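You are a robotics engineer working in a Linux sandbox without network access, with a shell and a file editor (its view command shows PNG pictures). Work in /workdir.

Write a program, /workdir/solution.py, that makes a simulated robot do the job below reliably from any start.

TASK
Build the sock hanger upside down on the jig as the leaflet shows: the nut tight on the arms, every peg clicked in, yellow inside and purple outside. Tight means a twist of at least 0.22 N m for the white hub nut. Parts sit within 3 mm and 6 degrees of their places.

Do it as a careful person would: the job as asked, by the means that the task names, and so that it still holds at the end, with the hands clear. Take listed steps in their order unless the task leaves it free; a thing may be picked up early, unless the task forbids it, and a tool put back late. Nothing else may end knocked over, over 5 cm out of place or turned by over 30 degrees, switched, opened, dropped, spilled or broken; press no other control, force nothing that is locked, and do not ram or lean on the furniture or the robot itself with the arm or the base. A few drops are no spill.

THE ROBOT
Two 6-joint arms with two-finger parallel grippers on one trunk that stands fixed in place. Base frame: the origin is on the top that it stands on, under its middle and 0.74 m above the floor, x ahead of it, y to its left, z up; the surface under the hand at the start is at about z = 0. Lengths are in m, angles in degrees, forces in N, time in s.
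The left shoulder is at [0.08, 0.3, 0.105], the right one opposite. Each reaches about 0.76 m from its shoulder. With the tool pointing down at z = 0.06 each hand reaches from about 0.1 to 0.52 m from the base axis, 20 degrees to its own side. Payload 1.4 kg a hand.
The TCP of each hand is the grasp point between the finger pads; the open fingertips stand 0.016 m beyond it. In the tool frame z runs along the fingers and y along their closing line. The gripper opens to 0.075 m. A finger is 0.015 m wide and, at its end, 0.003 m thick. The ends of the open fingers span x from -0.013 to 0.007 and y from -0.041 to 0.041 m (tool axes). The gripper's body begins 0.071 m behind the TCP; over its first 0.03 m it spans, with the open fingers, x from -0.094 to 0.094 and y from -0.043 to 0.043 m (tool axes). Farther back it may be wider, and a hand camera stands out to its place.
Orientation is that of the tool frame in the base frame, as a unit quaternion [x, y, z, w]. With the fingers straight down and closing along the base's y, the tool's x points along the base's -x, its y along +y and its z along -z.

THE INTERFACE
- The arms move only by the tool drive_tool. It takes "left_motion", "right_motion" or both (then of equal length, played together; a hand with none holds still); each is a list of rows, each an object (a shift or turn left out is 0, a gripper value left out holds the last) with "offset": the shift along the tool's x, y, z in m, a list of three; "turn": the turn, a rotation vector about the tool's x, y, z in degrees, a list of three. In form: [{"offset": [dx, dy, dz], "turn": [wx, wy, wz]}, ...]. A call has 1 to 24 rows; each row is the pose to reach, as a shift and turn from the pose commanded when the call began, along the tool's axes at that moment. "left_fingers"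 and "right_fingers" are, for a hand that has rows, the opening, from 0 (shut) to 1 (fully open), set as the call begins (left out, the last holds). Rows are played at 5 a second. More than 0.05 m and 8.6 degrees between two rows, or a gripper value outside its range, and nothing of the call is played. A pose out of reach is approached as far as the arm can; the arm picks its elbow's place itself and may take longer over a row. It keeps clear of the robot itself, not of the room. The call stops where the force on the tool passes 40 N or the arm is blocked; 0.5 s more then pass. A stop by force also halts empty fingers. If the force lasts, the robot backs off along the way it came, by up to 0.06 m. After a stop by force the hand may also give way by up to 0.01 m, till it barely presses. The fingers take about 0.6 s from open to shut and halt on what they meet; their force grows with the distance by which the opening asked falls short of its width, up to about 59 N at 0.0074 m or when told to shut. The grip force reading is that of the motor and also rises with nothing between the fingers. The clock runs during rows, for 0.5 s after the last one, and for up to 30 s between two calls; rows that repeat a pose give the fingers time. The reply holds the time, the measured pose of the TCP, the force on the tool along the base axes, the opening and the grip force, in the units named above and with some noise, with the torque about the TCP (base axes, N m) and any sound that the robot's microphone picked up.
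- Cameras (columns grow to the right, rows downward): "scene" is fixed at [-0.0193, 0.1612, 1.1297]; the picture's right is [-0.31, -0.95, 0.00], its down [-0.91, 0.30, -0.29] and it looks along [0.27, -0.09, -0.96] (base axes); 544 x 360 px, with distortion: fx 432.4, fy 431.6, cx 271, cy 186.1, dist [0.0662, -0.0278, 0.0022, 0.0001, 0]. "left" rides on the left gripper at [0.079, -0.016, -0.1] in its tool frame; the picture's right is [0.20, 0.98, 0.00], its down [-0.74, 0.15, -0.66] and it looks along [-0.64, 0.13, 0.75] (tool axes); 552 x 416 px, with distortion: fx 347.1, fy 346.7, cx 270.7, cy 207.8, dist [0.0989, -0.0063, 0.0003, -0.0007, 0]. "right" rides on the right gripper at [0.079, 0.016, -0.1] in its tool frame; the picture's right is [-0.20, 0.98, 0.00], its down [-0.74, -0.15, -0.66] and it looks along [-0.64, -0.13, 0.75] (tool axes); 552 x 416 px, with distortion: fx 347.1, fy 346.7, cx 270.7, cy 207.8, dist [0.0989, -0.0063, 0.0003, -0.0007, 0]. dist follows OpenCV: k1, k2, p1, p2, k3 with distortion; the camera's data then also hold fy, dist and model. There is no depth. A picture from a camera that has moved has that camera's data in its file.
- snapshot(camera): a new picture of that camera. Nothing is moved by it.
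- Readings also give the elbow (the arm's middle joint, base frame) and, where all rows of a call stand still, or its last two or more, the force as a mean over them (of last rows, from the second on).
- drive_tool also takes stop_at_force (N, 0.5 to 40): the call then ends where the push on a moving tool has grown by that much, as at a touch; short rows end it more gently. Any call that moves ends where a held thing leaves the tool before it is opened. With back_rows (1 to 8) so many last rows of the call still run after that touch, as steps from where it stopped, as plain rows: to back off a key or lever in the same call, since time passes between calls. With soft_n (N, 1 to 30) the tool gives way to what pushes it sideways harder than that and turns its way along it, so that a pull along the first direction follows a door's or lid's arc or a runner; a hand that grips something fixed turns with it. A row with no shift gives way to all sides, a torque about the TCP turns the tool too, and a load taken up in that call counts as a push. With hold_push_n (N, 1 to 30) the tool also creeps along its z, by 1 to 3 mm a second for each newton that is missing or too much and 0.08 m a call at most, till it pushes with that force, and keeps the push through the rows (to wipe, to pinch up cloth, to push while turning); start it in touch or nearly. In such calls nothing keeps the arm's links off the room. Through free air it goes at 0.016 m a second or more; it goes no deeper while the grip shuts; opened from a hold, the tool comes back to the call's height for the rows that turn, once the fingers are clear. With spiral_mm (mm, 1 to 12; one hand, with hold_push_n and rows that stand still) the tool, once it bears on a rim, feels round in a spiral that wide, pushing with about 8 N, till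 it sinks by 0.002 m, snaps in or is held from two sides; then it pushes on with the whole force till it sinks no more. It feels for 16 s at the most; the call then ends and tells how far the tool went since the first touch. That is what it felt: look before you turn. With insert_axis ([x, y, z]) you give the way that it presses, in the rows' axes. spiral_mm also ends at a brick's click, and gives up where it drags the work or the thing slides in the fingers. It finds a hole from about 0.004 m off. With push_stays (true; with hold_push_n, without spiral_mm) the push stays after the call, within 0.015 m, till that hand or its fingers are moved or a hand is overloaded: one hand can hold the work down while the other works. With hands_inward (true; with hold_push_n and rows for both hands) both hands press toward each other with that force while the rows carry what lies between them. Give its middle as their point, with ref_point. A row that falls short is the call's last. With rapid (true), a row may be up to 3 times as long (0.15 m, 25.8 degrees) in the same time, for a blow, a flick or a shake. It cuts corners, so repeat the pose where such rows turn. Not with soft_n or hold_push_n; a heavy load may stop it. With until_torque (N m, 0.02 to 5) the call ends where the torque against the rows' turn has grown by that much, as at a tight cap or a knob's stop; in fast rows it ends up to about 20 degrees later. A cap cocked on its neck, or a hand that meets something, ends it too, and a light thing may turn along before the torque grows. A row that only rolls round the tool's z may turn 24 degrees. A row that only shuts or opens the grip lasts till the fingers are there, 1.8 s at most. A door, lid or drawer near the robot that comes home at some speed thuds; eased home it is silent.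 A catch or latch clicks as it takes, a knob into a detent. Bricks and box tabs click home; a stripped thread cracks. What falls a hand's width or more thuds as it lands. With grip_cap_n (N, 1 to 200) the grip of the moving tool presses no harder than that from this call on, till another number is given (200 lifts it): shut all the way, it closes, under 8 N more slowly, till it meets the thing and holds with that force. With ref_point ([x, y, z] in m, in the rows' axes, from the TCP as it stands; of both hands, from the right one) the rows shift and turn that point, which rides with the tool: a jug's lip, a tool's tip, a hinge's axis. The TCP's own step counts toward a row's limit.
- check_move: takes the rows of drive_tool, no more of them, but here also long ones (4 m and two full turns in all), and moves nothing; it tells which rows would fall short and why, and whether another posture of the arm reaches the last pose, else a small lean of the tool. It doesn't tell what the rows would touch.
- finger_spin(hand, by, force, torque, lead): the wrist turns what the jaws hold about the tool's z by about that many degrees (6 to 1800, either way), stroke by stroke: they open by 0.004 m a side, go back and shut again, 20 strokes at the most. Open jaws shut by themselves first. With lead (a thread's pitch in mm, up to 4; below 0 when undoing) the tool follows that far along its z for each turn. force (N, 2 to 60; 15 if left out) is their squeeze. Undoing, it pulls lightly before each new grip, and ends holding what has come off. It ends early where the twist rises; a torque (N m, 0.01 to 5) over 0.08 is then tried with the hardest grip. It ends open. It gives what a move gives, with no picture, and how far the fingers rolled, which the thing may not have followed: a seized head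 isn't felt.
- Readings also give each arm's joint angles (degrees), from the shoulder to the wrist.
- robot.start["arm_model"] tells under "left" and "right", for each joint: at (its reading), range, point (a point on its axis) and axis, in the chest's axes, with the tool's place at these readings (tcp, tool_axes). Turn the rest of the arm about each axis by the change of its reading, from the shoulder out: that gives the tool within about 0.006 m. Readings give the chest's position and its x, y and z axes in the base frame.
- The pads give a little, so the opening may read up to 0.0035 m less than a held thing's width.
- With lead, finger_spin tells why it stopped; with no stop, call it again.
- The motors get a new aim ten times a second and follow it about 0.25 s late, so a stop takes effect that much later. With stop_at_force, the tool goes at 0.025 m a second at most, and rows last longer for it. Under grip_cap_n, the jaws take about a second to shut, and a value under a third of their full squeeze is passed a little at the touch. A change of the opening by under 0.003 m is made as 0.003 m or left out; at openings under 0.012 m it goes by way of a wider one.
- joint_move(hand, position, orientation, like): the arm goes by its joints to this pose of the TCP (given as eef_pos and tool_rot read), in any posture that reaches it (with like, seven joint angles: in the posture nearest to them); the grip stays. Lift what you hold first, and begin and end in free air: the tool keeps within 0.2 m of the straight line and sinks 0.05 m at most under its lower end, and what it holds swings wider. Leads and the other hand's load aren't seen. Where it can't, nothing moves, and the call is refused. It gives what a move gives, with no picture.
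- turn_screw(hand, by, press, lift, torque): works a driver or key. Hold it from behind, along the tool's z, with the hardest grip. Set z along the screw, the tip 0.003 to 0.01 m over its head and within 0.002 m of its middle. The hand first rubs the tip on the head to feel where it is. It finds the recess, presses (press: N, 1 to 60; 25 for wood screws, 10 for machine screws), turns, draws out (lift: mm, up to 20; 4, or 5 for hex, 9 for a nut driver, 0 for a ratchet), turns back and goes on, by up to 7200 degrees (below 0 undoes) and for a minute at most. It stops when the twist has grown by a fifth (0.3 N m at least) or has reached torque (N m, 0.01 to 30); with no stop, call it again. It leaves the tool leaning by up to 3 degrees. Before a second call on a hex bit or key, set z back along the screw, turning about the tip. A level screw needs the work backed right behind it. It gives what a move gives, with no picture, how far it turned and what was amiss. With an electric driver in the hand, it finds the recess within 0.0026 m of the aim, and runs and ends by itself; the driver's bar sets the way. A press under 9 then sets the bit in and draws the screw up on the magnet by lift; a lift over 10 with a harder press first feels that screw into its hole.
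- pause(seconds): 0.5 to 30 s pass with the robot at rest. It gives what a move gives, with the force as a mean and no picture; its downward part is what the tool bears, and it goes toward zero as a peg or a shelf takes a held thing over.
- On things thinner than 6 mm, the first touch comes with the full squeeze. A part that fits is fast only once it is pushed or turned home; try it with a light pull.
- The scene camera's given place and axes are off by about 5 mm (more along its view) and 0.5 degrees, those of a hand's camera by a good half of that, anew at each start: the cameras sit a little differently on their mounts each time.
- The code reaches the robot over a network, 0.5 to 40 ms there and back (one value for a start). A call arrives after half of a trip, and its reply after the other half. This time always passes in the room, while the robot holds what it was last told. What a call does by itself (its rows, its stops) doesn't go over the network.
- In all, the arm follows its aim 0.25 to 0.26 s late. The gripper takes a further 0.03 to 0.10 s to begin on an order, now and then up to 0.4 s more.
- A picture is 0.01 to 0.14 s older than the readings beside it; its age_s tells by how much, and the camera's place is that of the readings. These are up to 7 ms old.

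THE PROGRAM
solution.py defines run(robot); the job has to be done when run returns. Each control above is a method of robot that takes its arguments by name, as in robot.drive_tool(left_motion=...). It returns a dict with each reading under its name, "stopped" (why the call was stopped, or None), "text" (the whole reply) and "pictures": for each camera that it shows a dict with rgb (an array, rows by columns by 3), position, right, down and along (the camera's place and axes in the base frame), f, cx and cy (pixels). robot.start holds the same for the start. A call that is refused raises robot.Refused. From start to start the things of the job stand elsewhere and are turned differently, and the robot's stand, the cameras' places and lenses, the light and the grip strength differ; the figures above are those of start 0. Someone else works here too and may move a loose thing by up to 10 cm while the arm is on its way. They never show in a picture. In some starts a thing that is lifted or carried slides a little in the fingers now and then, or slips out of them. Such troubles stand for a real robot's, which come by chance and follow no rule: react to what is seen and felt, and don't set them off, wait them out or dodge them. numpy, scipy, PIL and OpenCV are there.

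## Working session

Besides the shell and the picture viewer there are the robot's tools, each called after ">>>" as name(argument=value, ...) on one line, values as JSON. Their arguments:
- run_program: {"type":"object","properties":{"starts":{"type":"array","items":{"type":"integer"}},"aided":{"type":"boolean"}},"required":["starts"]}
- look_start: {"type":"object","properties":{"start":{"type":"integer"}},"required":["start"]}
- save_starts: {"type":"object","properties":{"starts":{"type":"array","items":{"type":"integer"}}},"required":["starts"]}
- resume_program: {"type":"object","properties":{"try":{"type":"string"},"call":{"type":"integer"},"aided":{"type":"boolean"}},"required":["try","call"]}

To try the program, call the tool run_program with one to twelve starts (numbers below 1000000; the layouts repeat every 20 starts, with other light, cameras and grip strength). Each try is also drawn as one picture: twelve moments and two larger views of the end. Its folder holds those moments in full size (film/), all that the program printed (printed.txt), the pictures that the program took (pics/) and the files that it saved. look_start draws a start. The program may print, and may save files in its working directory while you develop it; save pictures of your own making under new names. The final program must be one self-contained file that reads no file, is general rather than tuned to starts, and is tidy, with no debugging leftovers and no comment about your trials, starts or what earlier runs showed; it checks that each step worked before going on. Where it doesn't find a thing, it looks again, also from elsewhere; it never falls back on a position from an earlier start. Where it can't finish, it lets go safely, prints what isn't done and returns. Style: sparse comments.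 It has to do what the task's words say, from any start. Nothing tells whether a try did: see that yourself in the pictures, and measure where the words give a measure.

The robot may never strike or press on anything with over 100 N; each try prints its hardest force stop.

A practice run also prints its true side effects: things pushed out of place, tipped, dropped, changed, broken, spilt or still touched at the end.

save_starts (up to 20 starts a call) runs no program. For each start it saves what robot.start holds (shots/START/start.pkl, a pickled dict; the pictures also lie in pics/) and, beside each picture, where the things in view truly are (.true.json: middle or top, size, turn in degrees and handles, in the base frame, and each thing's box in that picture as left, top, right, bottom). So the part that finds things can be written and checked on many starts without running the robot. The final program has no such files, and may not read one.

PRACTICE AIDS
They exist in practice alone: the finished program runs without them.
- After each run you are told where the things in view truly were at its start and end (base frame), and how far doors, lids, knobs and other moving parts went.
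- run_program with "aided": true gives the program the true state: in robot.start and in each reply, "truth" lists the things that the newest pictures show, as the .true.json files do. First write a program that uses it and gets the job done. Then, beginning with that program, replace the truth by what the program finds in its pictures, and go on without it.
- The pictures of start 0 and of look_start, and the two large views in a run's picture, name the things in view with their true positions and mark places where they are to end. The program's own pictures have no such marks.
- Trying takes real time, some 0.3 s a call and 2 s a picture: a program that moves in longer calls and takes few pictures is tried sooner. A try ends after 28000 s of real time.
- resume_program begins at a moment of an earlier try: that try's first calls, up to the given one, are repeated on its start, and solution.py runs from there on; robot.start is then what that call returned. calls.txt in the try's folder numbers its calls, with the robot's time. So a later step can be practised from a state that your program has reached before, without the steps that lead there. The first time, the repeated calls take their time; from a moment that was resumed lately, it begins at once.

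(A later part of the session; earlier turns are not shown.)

View /workdir/v/m0.png

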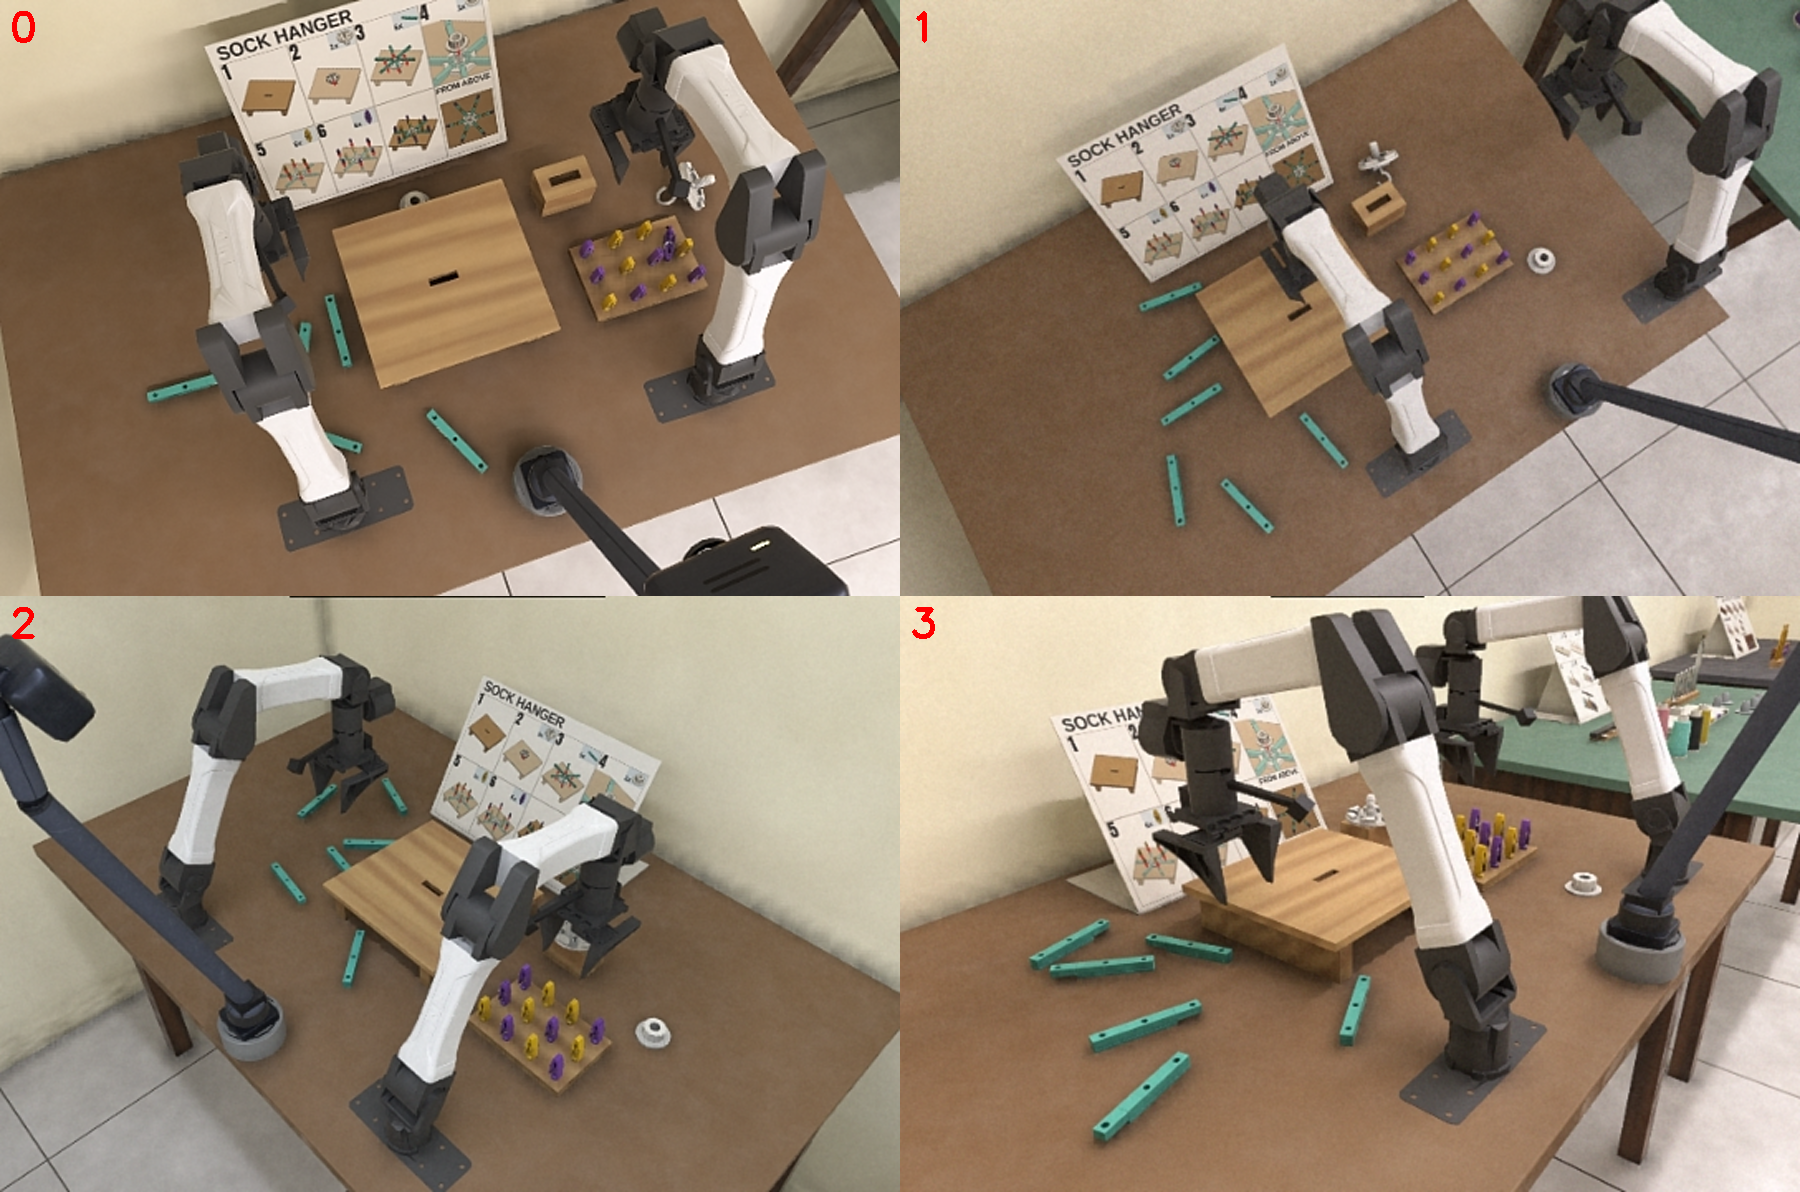

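View /workdir/v/m4.png

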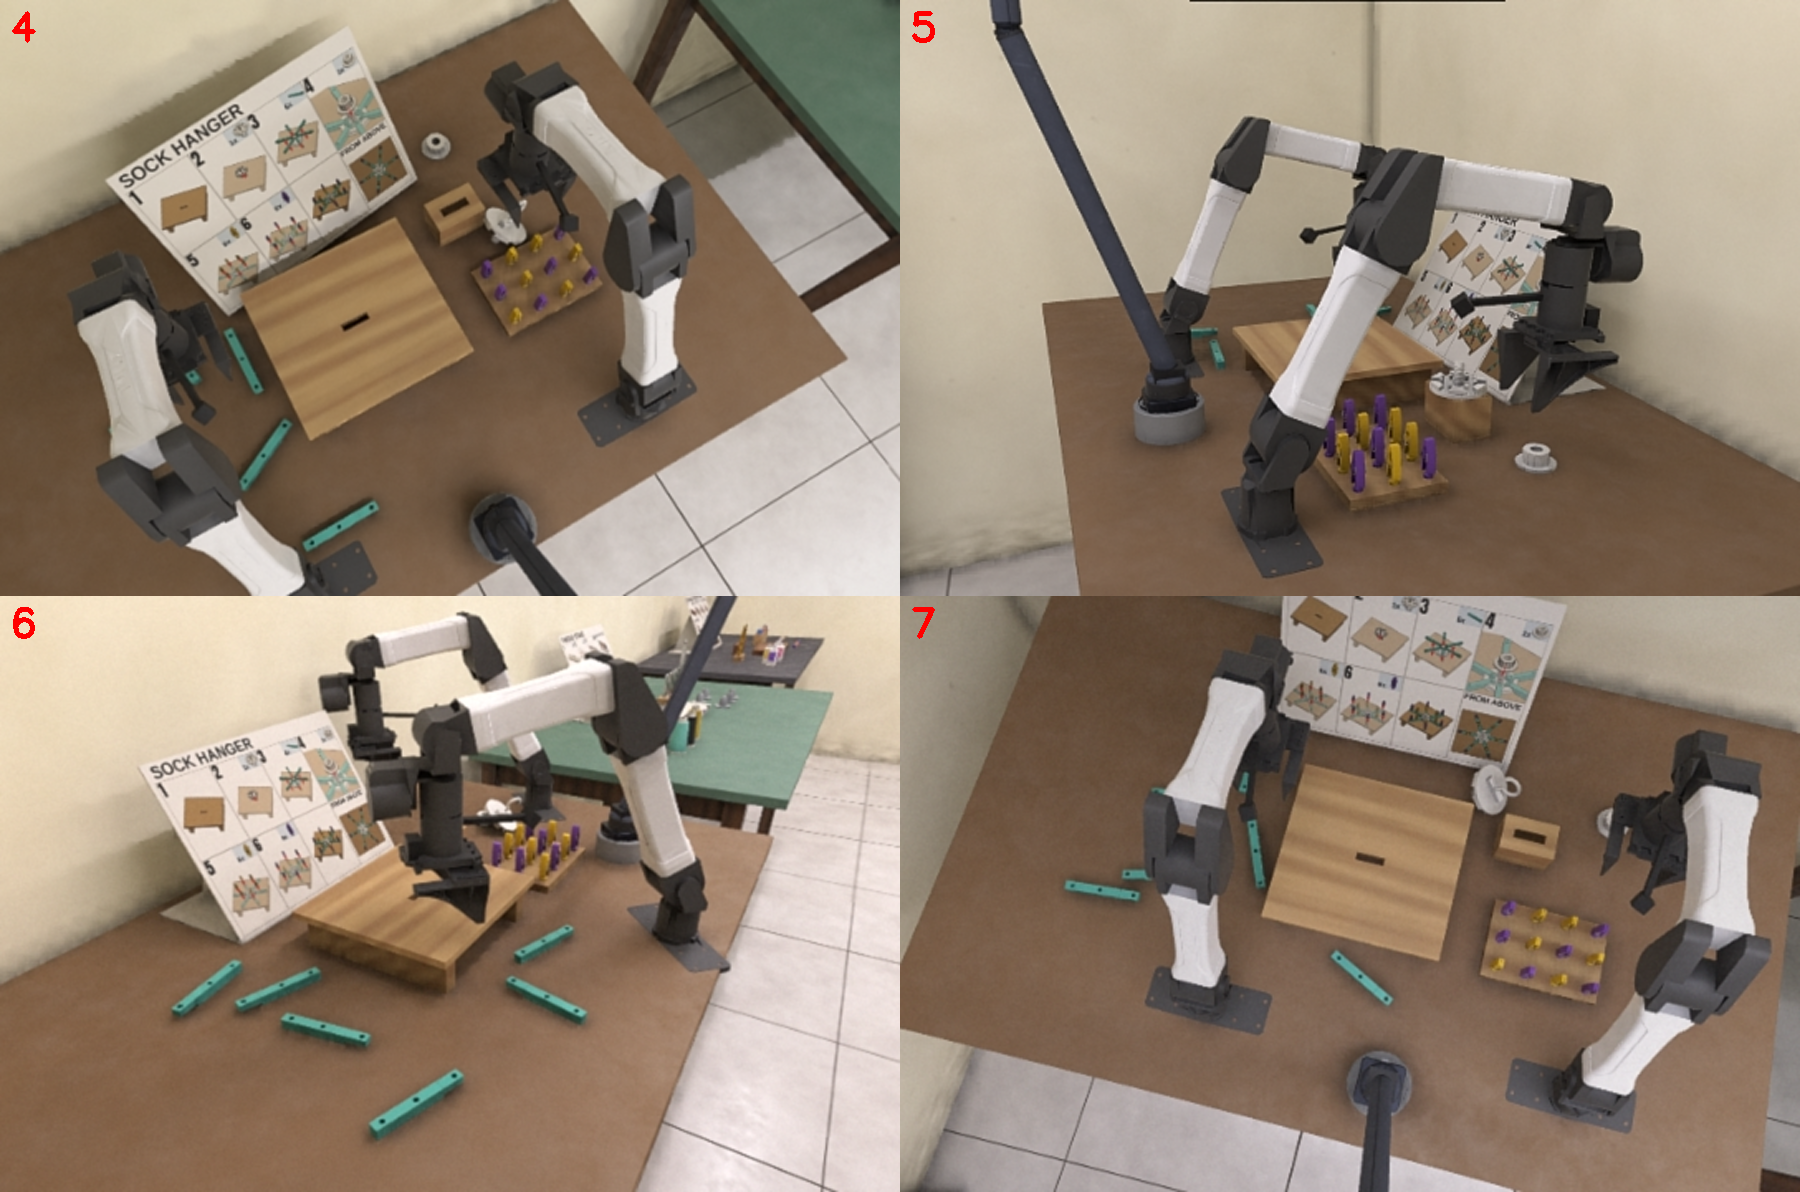

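View /workdir/v/m8.png

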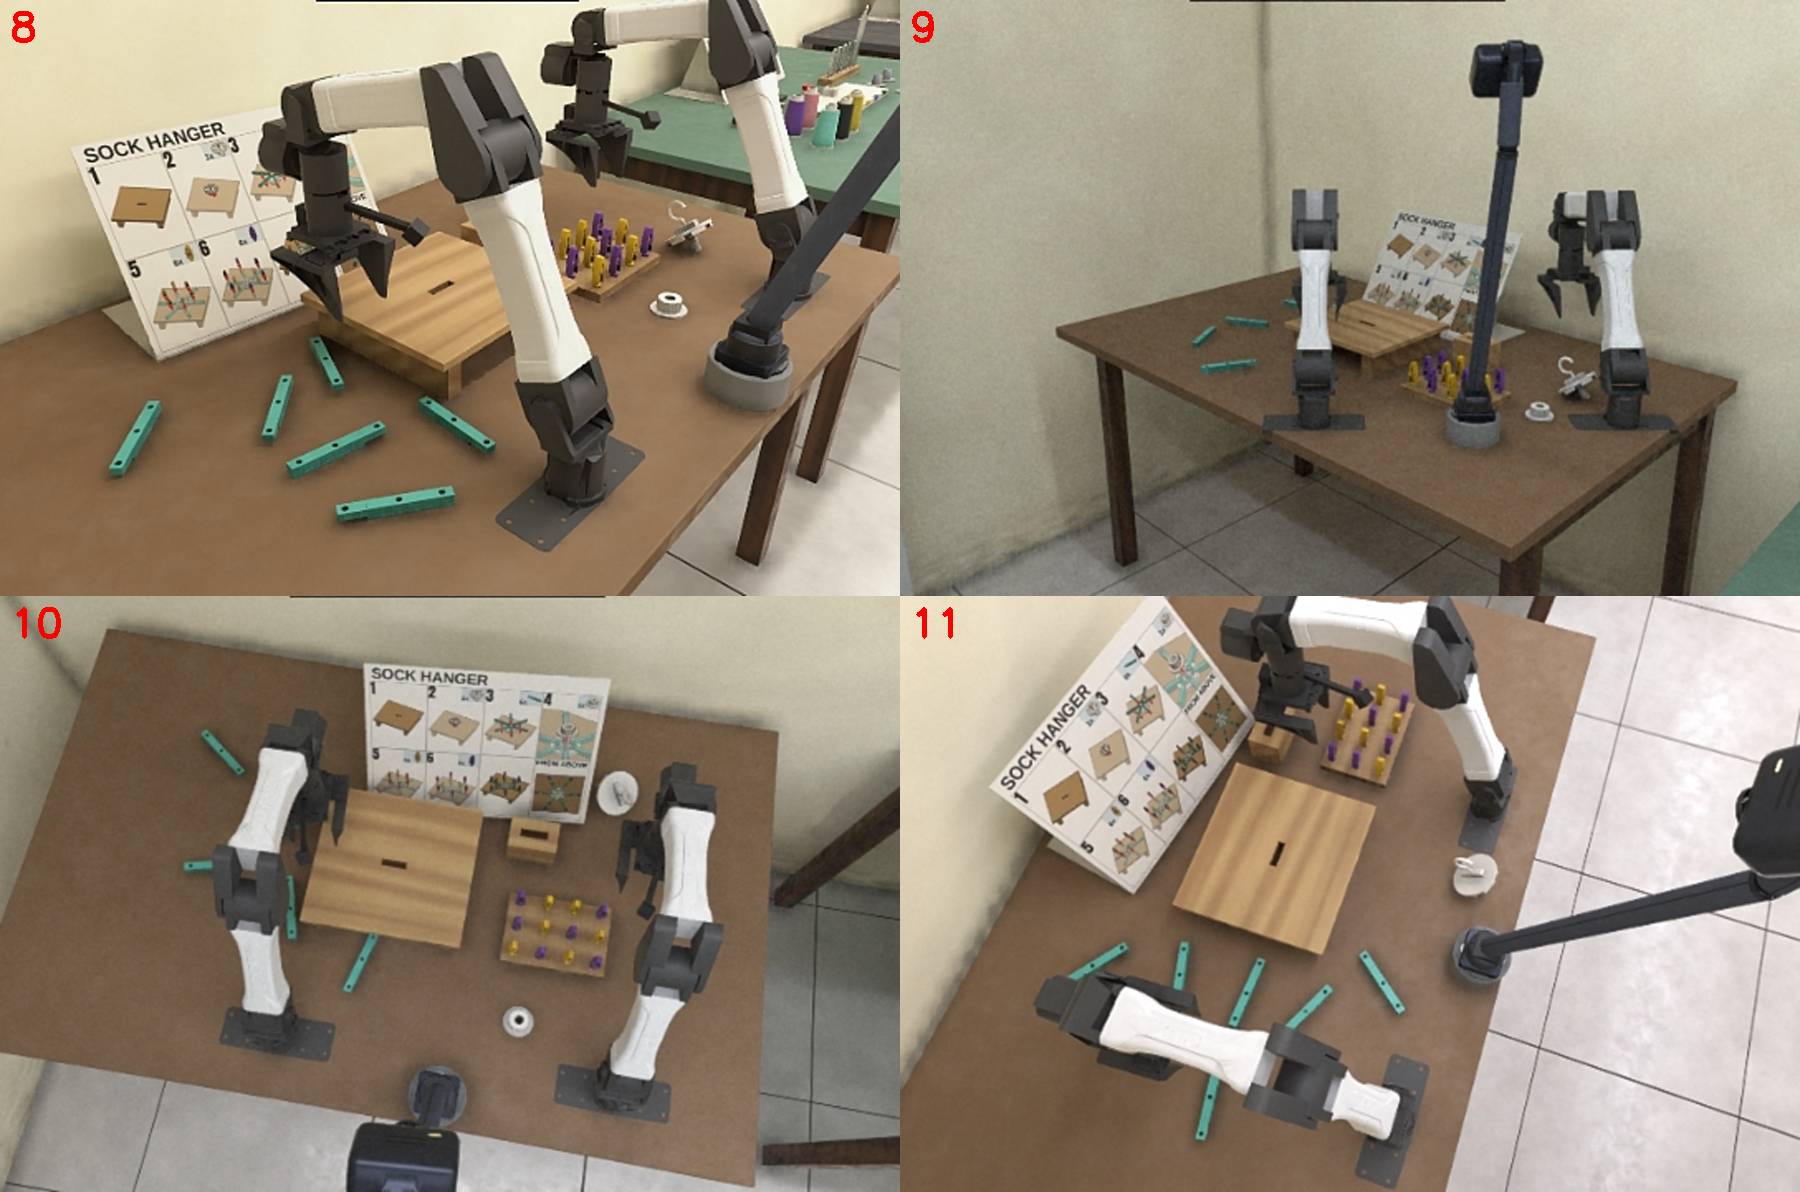

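View /workdir/v/m12.png

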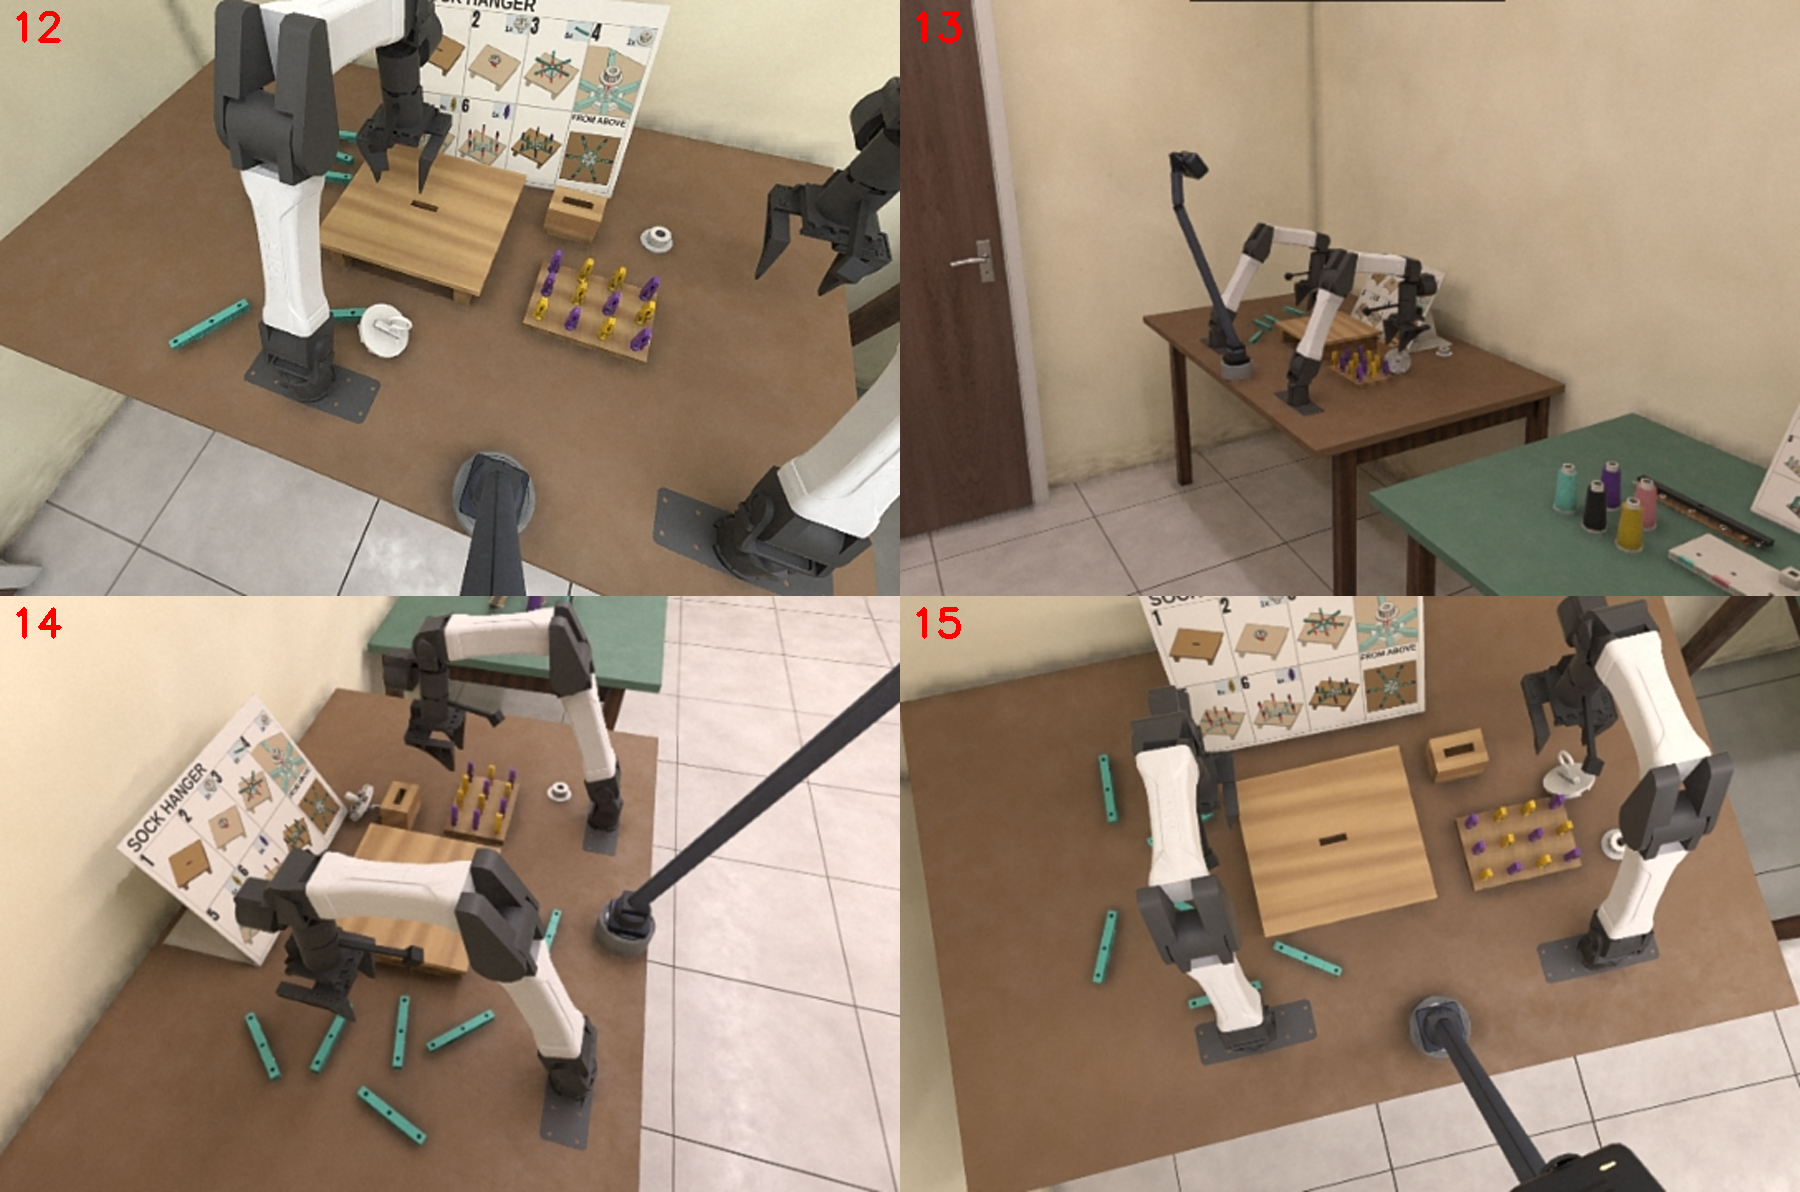

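View /workdir/v/m16.png

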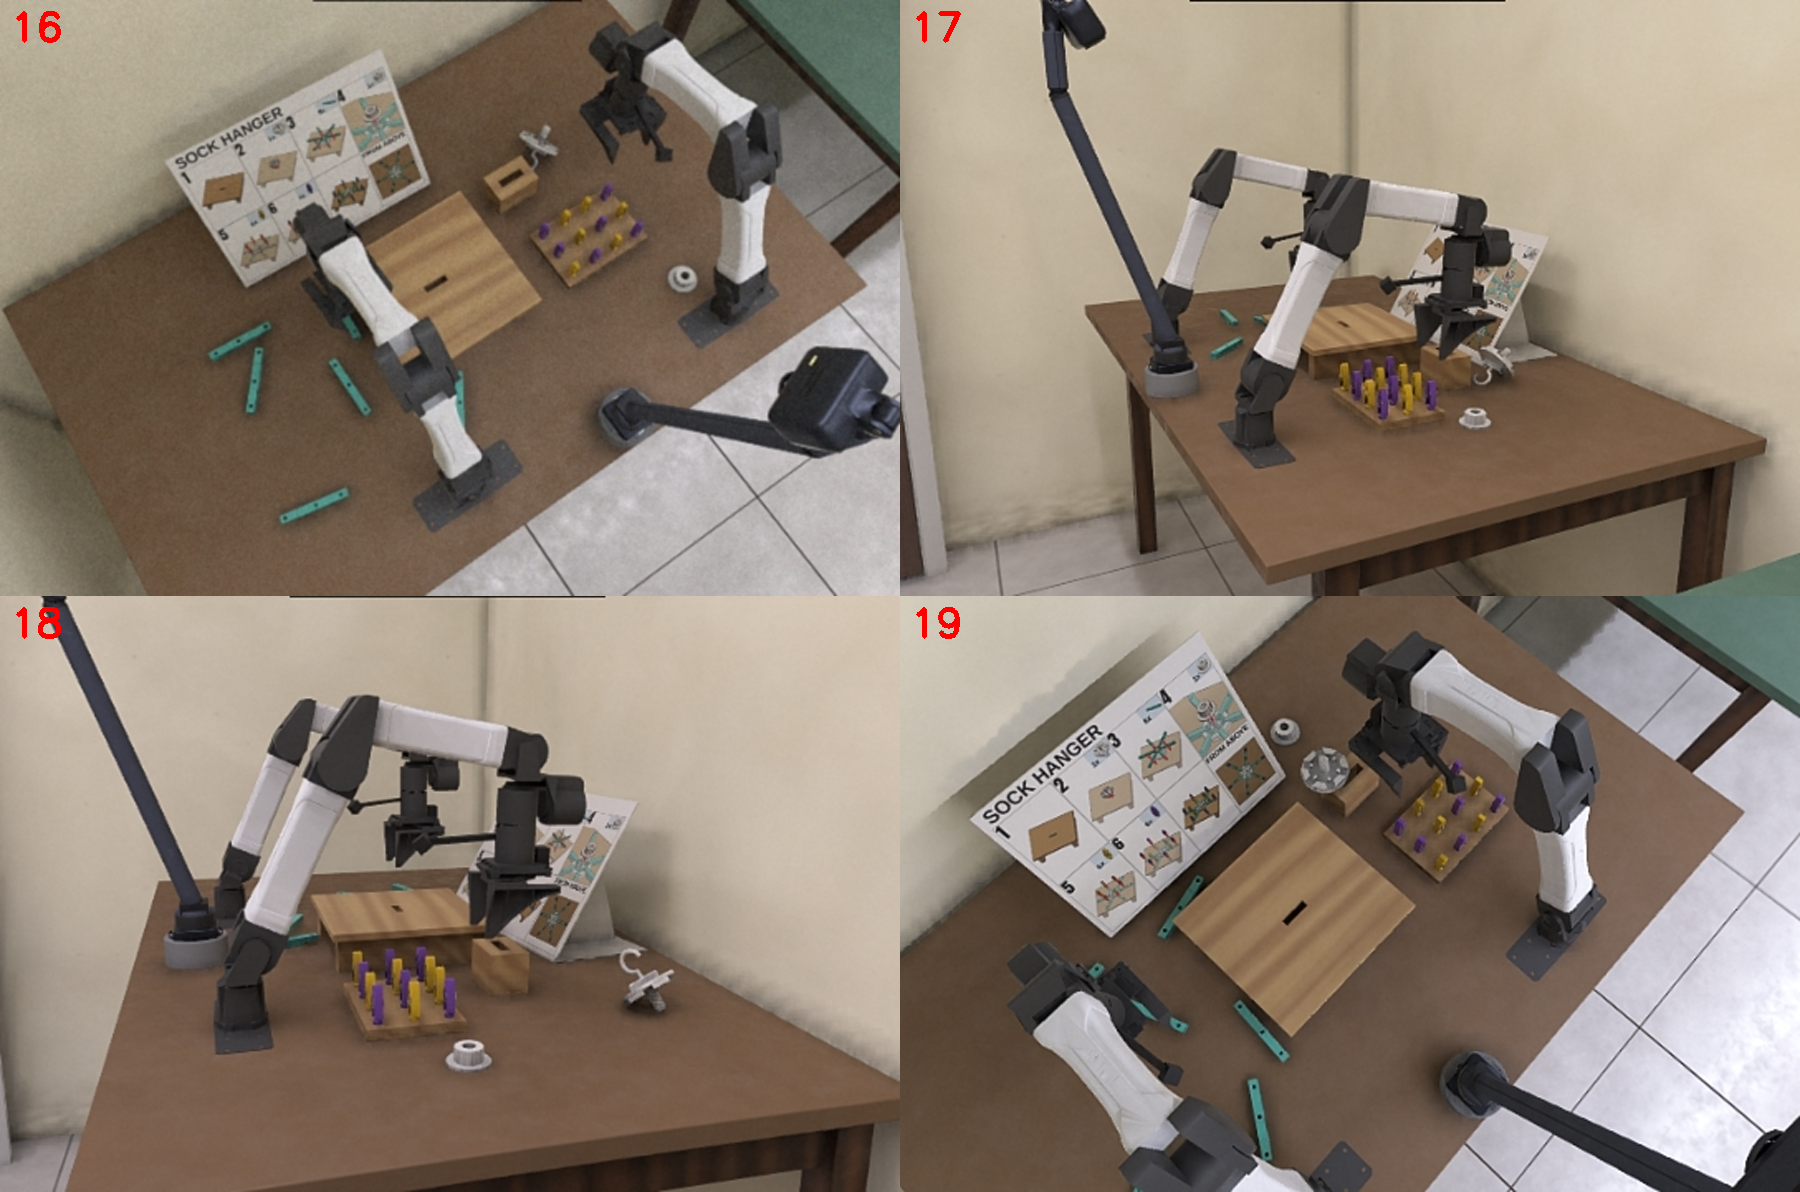

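```bash
cd /workdir; mkdir -p src dev; python3 - <<'E'
import pickle, numpy as np
from scipy.spatial.transform import Rotation as R
np.set_printoptions(precision=4,suppress=True,linewidth=160)
for i in [0,1,2,9,13]:
    d=pickle.load(open(f'shots/{i}/start.pkl','rb'))
    for h in ('left','right'):
        m=d['arm_model'][h]
        at=np.array(m['at']);P=np.array(m['point']);A=np.array(m['axis'])
        q=np.array([0,0,0,90,90,90,0.])
        T=np.eye(4);PP=[];AA=[]
        for k in range(7):
            PP.append(T[:3,:3]@P[k]+T[:3,3]);AA.append(T[:3,:3]@A[k])
            if k==2: continue
            r=R.from_rotvec(A[k]/np.linalg.norm(A[k])*np.radians(q[k]-at[k])).as_matrix()
            S=np.eye(4);S[:3,:3]=r;S[:3,3]=P[k]-r@P[k];T=T@S
        if i<1:
            print(h);print(np.hstack([PP,AA]))
        print(i,h,at,T[:3,:3]@m['tcp']+T[:3,3],(T[:3,:3]@np.array(m['tool_axes']).T).T.ravel())
        p=d['pictures'][h];Rt=R.from_quat(d[h+'_tool_rot']).as_matrix()
        print('    ',d[h+'_eef_pos'],Rt.T@(p['position']-d[h+'_eef_pos']),Rt.T@p['right'],Rt.T@p['along'],p['f'],p['cx'],p['cy'],p['dist'])
for i in range(20):
    d=pickle.load(open(f'shots/{i}/start.pkl','rb'))
    print(i,d['left_eef_pos'],d['right_eef_pos'],d['pictures']['left']['f'],d['pictures']['right']['f'],d['pictures']['left']['dist'],d['pictures']['left']['model'],d['pictures']['scene']['position'],d['pictures']['scene']['f'])
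E
```

```text
left
[[ 0.06    0.3    -0.0409  0.      0.     -1.    ]
 [ 0.08    0.3     0.      0.0001  1.      0.    ]
 [ 0.08    0.3     0.      0.      0.      0.    ]
 [ 0.08    0.3     0.264   0.0001  1.     -0.    ]
 [ 0.3251  0.2999  0.324   0.0001  1.     -0.    ]
 [ 0.3646  0.3     0.2501  1.     -0.0001 -0.    ]
 [ 0.325   0.3     0.2147 -0.      0.      1.    ]]
0 left [ 0.43 25.8   0.   75.71 79.72 89.67  0.38] [0.281  0.3    0.0837] [-1.  0. -0.  0.  1.  0.  0. -0. -1.]
     [0.3977, 0.2961, 0.1133] [ 0.0789 -0.0166 -0.0997] [ 0.203   0.9792 -0.0002] [-0.6435  0.1335  0.7537] 347.1 270.7 207.8 [ 0.0989 -0.0063  0.0003 -0.0007  0.    ]
right
[[ 0.06   -0.3    -0.0409  0.      0.      1.    ]
 [ 0.08   -0.2999 -0.      0.      1.      0.    ]
 [ 0.08   -0.2999  0.      0.      0.      0.    ]
 [ 0.08   -0.2999  0.264   0.      1.      0.    ]
 [ 0.325  -0.3     0.3241  0.      1.      0.    ]
 [ 0.3645 -0.3     0.2501 -1.     -0.     -0.0001]
 [ 0.325  -0.3001  0.2148  0.0001 -0.0001 -1.    ]]
0 right [ 0.39 26.59  0.   72.86 83.18 89.77  0.53] [ 0.281  -0.3001  0.0838] [-1.     -0.0001 -0.0001 -0.      1.     -0.0001  0.0001 -0.0001 -1.    ]
     [0.3946, -0.2969, 0.1222] [ 0.079   0.017  -0.0998] [-0.2041  0.9789  0.0005] [-0.6428 -0.1343  0.7541] 347.1 270.7 207.8 [ 0.0989 -0.0063  0.0003 -0.0007  0.    ]
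1 left [ 0.41 25.72  0.   76.63 78.83 89.74  0.39] [0.281  0.3    0.0837] [-1.      0.0001 -0.      0.      1.      0.0001  0.      0.0001 -1.    ]
     [0.3978, 0.2966, 0.1098] [ 0.0783 -0.0163 -0.0995] [0.2029 0.9792 0.0009] [-0.643   0.1324  0.7543] 347.1 270.7 207.8 [ 0.0989 -0.0063  0.0003 -0.0007  0.    ]
1 right [ 0.39 26.67  0.   73.58 81.83 89.73  0.38] [ 0.281  -0.3     0.0837] [-1.     -0.     -0.      0.      1.     -0.0001  0.     -0.0001 -1.    ]
     [0.3977, -0.2966, 0.1177] [ 0.0788  0.0155 -0.1004] [-0.2027  0.9792  0.0026] [-0.6434 -0.1352  0.7534] 347.1 270.7 207.8 [ 0.0989 -0.0063  0.0003 -0.0007  0.    ]
2 left [ 0.41 25.8   0.   77.15 78.53 89.63  0.39] [0.281  0.3    0.0837] [-1.      0.0002 -0.0001  0.0001  1.     -0.      0.0001  0.0001 -1.    ]
     [0.397, 0.2963, 0.1073] [ 0.0784 -0.0165 -0.0993] [ 0.2057  0.9786 -0.0027] [-0.6423  0.1371  0.754 ] 347.1 270.7 207.8 [ 0.0989 -0.0063  0.0003 -0.0007  0.    ]
2 right [ 0.4  26.58  0.   73.64 81.81 89.71  0.38] [ 0.281  -0.3     0.0838] [-1.     -0.0001 -0.0002 -0.      1.      0.0001  0.0002  0.0001 -1.    ]
     [0.3975, -0.2964, 0.1183] [ 0.0789  0.0157 -0.1002] [-0.1995  0.9799  0.0007] [-0.6419 -0.1313  0.7555] 347.1 270.7 207.8 [ 0.0989 -0.0063  0.0003 -0.0007  0.    ]
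9 left [ 0.38 25.76  0.   76.59 79.15 89.74  0.46] [0.281  0.3    0.0837] [-1.     -0.0001  0.0002 -0.0001  1.      0.     -0.0002 -0.     -1.    ]
     [0.3964, 0.2969, 0.1098] [ 0.0784 -0.0167 -0.0997] [0.202  0.9794 0.0017] [-0.6438  0.1316  0.7538] 347.1 270.7 207.8 [ 0.0989 -0.0063  0.0003 -0.0007  0.    ]
9 right [ 0.38 26.55  0.   73.69 81.63 89.77  0.73] [ 0.2809 -0.3     0.0838] [-1. -0.  0. -0.  1.  0. -0.  0. -1.]
     [0.3978, -0.2963, 0.1179] [ 0.0792  0.0157 -0.1002] [-0.2036  0.979   0.0007] [-0.645  -0.1347  0.7523] 347.1 270.7 207.8 [ 0.0989 -0.0063  0.0003 -0.0007  0.    ]
13 left [ 0.36 25.74  0.   78.51 76.94 89.37  0.23] [0.281  0.3    0.0837] [-1.     -0.0001 -0.     -0.0001  1.      0.     -0.0001  0.0001 -1.    ]
     [0.3978, 0.296, 0.1013] [ 0.0783 -0.0166 -0.0997] [0.2017 0.9794 0.0008] [-0.6437  0.1319  0.7538] 347.1 270.7 207.8 [ 0.0989 -0.0063  0.0003 -0.0007  0.    ]
13 right [ 0.43 26.66  0.   73.39 82.17 89.66 -0.44] [ 0.281  -0.3001  0.0837] [-1.      0.0001 -0.0001  0.0001  1.     -0.      0.0002 -0.     -1.    ]
     [0.3969, -0.2969, 0.119] [ 0.0793  0.0164 -0.1002] [-0.205   0.9787 -0.0002] [-0.6437 -0.1347  0.7535] 347.1 270.7 207.8 [ 0.0989 -0.0063  0.0003 -0.0007  0.    ]
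0 [0.3977, 0.2961, 0.1133] [0.3946, -0.2969, 0.1222] 347.1 347.1 [ 0.0989 -0.0063  0.0003 -0.0007  0.    ] radial [-0.0193  0.1612  1.1297] 432.4
1 [0.3978, 0.2966, 0.1098] [0.3977, -0.2966, 0.1177] 347.1 347.1 [ 0.0989 -0.0063  0.0003 -0.0007  0.    ] radial [0.1112 0.4158 1.1632] 365.5
2 [0.397, 0.2963, 0.1073] [0.3975, -0.2964, 0.1183] 347.1 347.1 [ 0.0989 -0.0063  0.0003 -0.0007  0.    ] radial [-0.3274 -0.781   1.0572] 488.5
3 [0.3965, 0.2965, 0.1102] [0.3971, -0.2969, 0.1184] 347.1 347.1 [ 0.0989 -0.0063  0.0003 -0.0007  0.    ] radial [-0.2219  0.8716  0.481 ] 449.4
4 [0.3983, 0.2967, 0.1018] [0.3983, -0.2967, 0.1182] 347.1 347.1 [ 0.0989 -0.0063  0.0003 -0.0007  0.    ] radial [0.0493 0.0697 1.0734] 386.2
5 [0.3961, 0.2962, 0.1097] [0.398, -0.2962, 0.118] 347.1 347.1 [ 0.0989 -0.0063  0.0003 -0.0007  0.    ] radial [-0.163  -1.1084  0.5022] 488.5
6 [0.3967, 0.2962, 0.1094] [0.3978, -0.2965, 0.1176] 347.1 347.1 [ 0.0989 -0.0063  0.0003 -0.0007  0.    ] radial [0.6322 1.0695 0.5579] 391.5
7 [0.3976, 0.2967, 0.1093] [0.3981, -0.2968, 0.1174] 347.1 347.1 [ 0.0989 -0.0063  0.0003 -0.0007  0.    ] radial [0.0027 0.0594 1.1581] 422.7
8 [0.3965, 0.2963, 0.1101] [0.3972, -0.2966, 0.1184] 347.1 347.1 [ 0.0989 -0.0063  0.0003 -0.0007  0.    ] radial [-0.2705  0.8782  0.5891] 471.1
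9 [0.3964, 0.2969, 0.1098] [0.3978, -0.2963, 0.1179] 347.1 347.1 [ 0.0989 -0.0063  0.0003 -0.0007  0.    ] radial [-1.3809  0.253   0.6948] 488.5
10 [0.3976, 0.2962, 0.1091] [0.3976, -0.2961, 0.1171] 347.1 347.1 [ 0.0989 -0.0063  0.0003 -0.0007  0.    ] radial [-0.1168 -0.0364  1.4582] 488.5
11 [0.3974, 0.2963, 0.1248] [0.3982, -0.2965, 0.1218] 347.1 347.1 [ 0.0989 -0.0063  0.0003 -0.0007  0.    ] radial [0.1405 0.3104 1.0984] 385.4
12 [0.3955, 0.2963, 0.1099] [0.3977, -0.2969, 0.118] 347.1 347.1 [ 0.0989 -0.0063  0.0003 -0.0007  0.    ] radial [-0.0949  0.0247  0.6266] 259.1
13 [0.3978, 0.296, 0.1013] [0.3969, -0.2969, 0.119] 347.1 347.1 [ 0.0989 -0.0063  0.0003 -0.0007  0.    ] radial [-0.9523 -2.2505  0.9183] 488.5
14 [0.3968, 0.2973, 0.1102] [0.3968, -0.2968, 0.1187] 347.1 347.1 [ 0.0989 -0.0063  0.0003 -0.0007  0.    ] radial [0.1669 0.6616 0.8524] 332.3
15 [0.3968, 0.2971, 0.1105] [0.3977, -0.2965, 0.1181] 347.1 347.1 [ 0.0989 -0.0063  0.0003 -0.0007  0.    ] radial [0.0605 0.1374 1.1711] 408.0
16 [0.3965, 0.2966, 0.1103] [0.3971, -0.2963, 0.1186] 347.1 347.1 [ 0.0989 -0.0063  0.0003 -0.0007  0.    ] radial [-0.0586  0.4142  1.4225] 473.5
17 [0.3942, 0.2966, 0.1116] [0.3981, -0.2964, 0.1176] 347.1 347.1 [ 0.0989 -0.0063  0.0003 -0.0007  0.    ] radial [-0.3431 -1.481   0.5549] 488.5
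18 [0.3969, 0.2968, 0.1095] [0.3975, -0.2968, 0.1183] 347.1 347.1 [ 0.0989 -0.0063  0.0003 -0.0007  0.    ] radial [ 0.0419 -1.3676  0.4085] 488.5
19 [0.3973, 0.2964, 0.1096] [0.3972, -0.2965, 0.1184] 347.1 347.1 [ 0.0989 -0.0063  0.0003 -0.0007  0.    ] radial [0.1278 0.148  1.1047] 396.2
```

```bash
cd /workdir; cat > src/kin.py <<'E'
import math

import cv2
import numpy as np
from scipy import ndimage
from scipy.optimize import least_squares
from scipy.spatial.transform import Rotation

UP = np.array([0.0, 0.0, 1.0])
SIDE = {"left": 1.0, "right": -1.0}


# ---------------------------------------------------------------- geometry

def unit(v):
    v = np.asarray(v, float)
    return v / (np.linalg.norm(v) + 1e-12)


def wrap(deg, period=360.0):
    return (deg + period / 2) % period - period / 2


def rotation(vec):
    return cv2.Rodrigues(np.asarray(vec, float))[0]


def rotvec(R):
    return Rotation.from_matrix(R).as_rotvec()


def about(axis, deg):
    return rotation(unit(axis) * math.radians(deg))


def pose(R=None, p=(0, 0, 0)):
    T = np.eye(4)
    if R is not None:
        T[:3, :3] = R
    T[:3, 3] = p
    return T


def flat(x, y, z, yaw):
    return pose(about(UP, yaw), (x, y, z))


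def inv(T):
    return pose(T[:3, :3].T, -T[:3, :3].T @ T[:3, 3])


def apply(T, pts):
    return np.asarray(pts, float) @ T[:3, :3].T + T[:3, 3]


def shifted(T, d):
    return pose(T[:3, :3], T[:3, 3] + d)


def heading(v):
    return math.degrees(math.atan2(v[1], v[0]))


def direction(deg):
    return np.array([math.cos(math.radians(deg)), math.sin(math.radians(deg)), 0.0])


def angle(a, b):
    return math.degrees(math.acos(np.clip(unit(a) @ unit(b), -1, 1)))


def gap(A, B):
    """Distance (m) and angle (degrees) between two poses."""
    cos = (np.trace(A[:3, :3].T @ B[:3, :3]) - 1) / 2
    return np.linalg.norm(A[:3, 3] - B[:3, 3]), math.degrees(math.acos(np.clip(cos, -1, 1)))


def between(A, B, s):
    turn = rotvec(A[:3, :3].T @ B[:3, :3])
    return pose(A[:3, :3] @ rotation(turn * s), A[:3, 3] * (1 - s) + B[:3, 3] * s)


def frame(z, x_hint, p):
    z = unit(z)
    y = unit(np.cross(z, x_hint))
    return pose(np.column_stack([np.cross(y, z), y, z]), p)


def downward(p, yaw, lean=0.0):
    """Tool pose with the camera facing along yaw and the fingers leaning that way."""
    R = about(UP, yaw) @ about((0, 1, 0), 180.0 - lean)
    return pose(R, p)


# -------------------------------------------------------------- kinematics

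JOINT_LOW = np.array([-148.0, -88.0, 2.0, -88.0, 2.0, -118.0])
JOINT_HIGH = np.array([173.0, 118.0, 175.0, 88.0, 178.0, 118.0])
JOINT_ZERO = np.array([0.0, 0.0, 90.0, 90.0, 90.0, 0.0])
JOINT_POINTS = np.array([[0.06, 0.3, 0.064], [0.08, 0.3, 0.105], [0.08, 0.3, 0.369],
                         [0.325, 0.3, 0.429], [0.325, 0.3, 0.355], [0.325, 0.3, 0.355]])
JOINT_AXES = np.array([[0, 0, -1], [0, 1, 0], [0, 1, 0], [0, 1, 0], [1, 0, 0], [0, 0, 1]], float)
TCP_AT_ZERO = np.array([0.281, 0.3, 0.1887])
WRIST_IN_TOOL = np.array([-0.044, 0.0, -0.1663])


def chain(side, q):
    """Tool pose, and a point on and the direction of every joint axis."""
    s = SIDE[side]
    R, t = np.eye(3), np.zeros(3)
    points, axes = np.empty((6, 3)), np.empty((6, 3))
    for k, turn in enumerate(np.radians(q - JOINT_ZERO)):
        point, axis = JOINT_POINTS[k] * (1, s, 1), JOINT_AXES[k] * (s, 1, s)
        points[k], axes[k] = R @ point + t, R @ axis
        R = R @ rotation(axis * turn)
        t = points[k] - R @ point
    return pose(R * (-1, 1, -1), R @ (TCP_AT_ZERO * (1, s, 1)) + t), points, axes


def forward(side, q):
    return chain(side, q)[0]


def inverse(side, T, margin=0.0):
    """Elbow-up joint angles for a tool pose, or None where it is out of reach."""
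    s = SIDE[side]
    wrist = apply(T, WRIST_IN_TOOL) - (0.06, 0.3 * s, 0.105)
    azimuth = heading(wrist)
    R = about(UP, -azimuth) @ T[:3, :3] * (-1, 1, -1)
    pitch = math.atan2(R[0, 2], R[2, 2])
    sway = math.asin(np.clip(-R[1, 2], -1, 1))
    roll = math.atan2(R[1, 0], R[1, 1])
    r = math.hypot(wrist[0], wrist[1]) - 0.02 + 0.074 * math.sin(pitch)
    h = wrist[2] + 0.074 * math.cos(pitch)
    upper, fore, crook = 0.264, math.hypot(0.245, 0.06), math.atan2(0.06, 0.245)
    cos = (r * r + h * h - upper ** 2 - fore ** 2) / (2 * upper * fore)
    if abs(cos) > 1 - 0.002 * margin:
        return None
    bend = math.acos(cos)
    shoulder = math.atan2(r, h) - math.atan2(fore * math.sin(bend), upper + fore * cos)
    elbow = bend + crook
    q = np.degrees([0, shoulder, elbow, pitch - shoulder - elbow + math.pi, s * sway, s * roll])
    q[0], q[3], q[4] = -s * azimuth, wrap(q[3]), q[4] + 90
    if np.any(q < JOINT_LOW + margin) or np.any(q > JOINT_HIGH - margin):
        return None
    return q
E
python3 - <<'E'
import sys,pickle; sys.path.insert(0,'src')
from kin import *
np.set_printoptions(precision=4,suppress=True,linewidth=160)
for i in range(6):
    d=pickle.load(open(f'shots/{i}/start.pkl','rb'))
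    for h in SIDE:
        q=np.delete(d['arm_model'][h]['at'],2)
        T=forward(h,q)
        Tr=pose(Rotation.from_quat(d[h+'_tool_rot']).as_matrix(),d[h+'_eef_pos'])
        p=d['pictures'][h]; C=pose(np.column_stack([p['right'],p['down'],p['along']]),p['position'])
        M=inv(T)@C
        print(h,(T[:3,3]-Tr[:3,3])*1e3,round(gap(T,Tr)[1],2),abs(inverse(h,T)-q).max()<1e-6,M[:3,3],np.degrees(rotvec(M[:3,:3])))
for lean in (-30,-15,0,15,30,45,60):
    print('lean',lean)
    for z in (0.01,0.06,0.11,0.14,0.17,0.2,0.25):
        rs=[r for r in np.arange(0.0,0.9,0.01) if inverse('left',downward((0.06+r,0.3,z),0,lean),2) is not None]
        print('  ',z,(round(min(rs),2),round(max(rs),2)) if rs else None,end='')
    print()
E
```

```text
left [ 0.0804  0.1153 -0.0052] 0.08 True [ 0.0789 -0.0165 -0.0997] [-34.3431 -27.9924  74.7543]
right [ 0.1005  0.2529 -0.1877] 0.04 True [ 0.0791  0.0166 -0.1   ] [-29.4892 -36.2612  96.8579]
left [-0.0218 -0.0713 -0.0853] 0.05 True [ 0.0783 -0.0163 -0.0995] [-34.353  -28.0119  74.6623]
right [-0.1434 -0.0268  0.1169] 0.09 True [ 0.0787  0.0154 -0.1003] [-29.4989 -36.3328  96.7805]
left [-0.0934 -0.0843 -0.1246] 0.1 True [ 0.0783 -0.0163 -0.0994] [-34.4086 -27.8428  74.5516]
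right [-0.1151 -0.111  -0.211 ] 0.11 True [ 0.0789  0.0157 -0.1003] [-29.5516 -36.1117  96.6766]
left [ 0.1094  0.0168 -0.175 ] 0.09 True [ 0.0789 -0.0166 -0.0995] [-34.3036 -28.0799  74.6295]
right [ 0.1204 -0.014   0.2055] 0.03 True [ 0.0791  0.017  -0.1001] [-29.476  -36.374   96.7471]
left [ 0.0932  0.0065 -0.0455] 0.06 True [ 0.0788 -0.0161 -0.0999] [-34.4164 -27.9313  74.6734]
right [-0.1888  0.0146 -0.0052] 0.1 True [ 0.078   0.0161 -0.1003] [-29.5744 -36.2052  96.801 ]
left [0.0529 0.0934 0.0685] 0.03 True [ 0.0791 -0.0161 -0.0995] [-34.3529 -27.9941  74.6395]
right [ 0.0383 -0.1044 -0.0732] 0.11 True [ 0.0787  0.0169 -0.1002] [-29.4985 -36.2663  96.7997]
lean -30
   0.01 (np.float64(0.0), np.float64(0.29))   0.06 (np.float64(0.0), np.float64(0.23))   0.11 None   0.14 None   0.17 None   0.2 None   0.25 None
lean -15
   0.01 (np.float64(0.0), np.float64(0.38))   0.06 (np.float64(0.0), np.float64(0.34))   0.11 (np.float64(0.08), np.float64(0.25))   0.14 None   0.17 None   0.2 None   0.25 None
lean 0
   0.01 (np.float64(0.0), np.float64(0.46))   0.06 (np.float64(0.01), np.float64(0.44))   0.11 (np.float64(0.06), np.float64(0.39))   0.14 (np.float64(0.1), np.float64(0.34))   0.17 (np.float64(0.2), np.float64(0.25))   0.2 None   0.25 None
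lean 15
   0.01 (np.float64(0.01), np.float64(0.53))   0.06 (np.float64(0.03), np.float64(0.51))   0.11 (np.float64(0.05), np.float64(0.49))   0.14 (np.float64(0.07), np.float64(0.46))   0.17 (np.float64(0.1), np.float64(0.43))   0.2 (np.float64(0.15), np.float64(0.39))   0.25 None
lean 30
   0.01 (np.float64(0.07), np.float64(0.59))   0.06 (np.float64(0.05), np.float64(0.58))   0.11 (np.float64(0.05), np.float64(0.56))   0.14 (np.float64(0.06), np.float64(0.54))   0.17 (np.float64(0.07), np.float64(0.52))   0.2 (np.float64(0.09), np.float64(0.5))   0.25 (np.float64(0.15), np.float64(0.45))
lean 45
   0.01 (np.float64(0.14), np.float64(0.66))   0.06 (np.float64(0.11), np.float64(0.65))   0.11 (np.float64(0.09), np.float64(0.63))   0.14 (np.float64(0.09), np.float64(0.61))   0.17 (np.float64(0.09), np.float64(0.6))   0.2 (np.float64(0.09), np.float64(0.58))   0.25 (np.float64(0.09), np.float64(0.54))
lean 60
   0.01 (np.float64(0.28), np.float64(0.71))   0.06 (np.float64(0.18), np.float64(0.7))   0.11 (np.float64(0.15), np.float64(0.69))   0.14 (np.float64(0.13), np.float64(0.68))   0.17 (np.float64(0.13), np.float64(0.67))   0.2 (np.float64(0.13), np.float64(0.65))   0.25 (np.float64(0.13), np.float64(0.62))
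```

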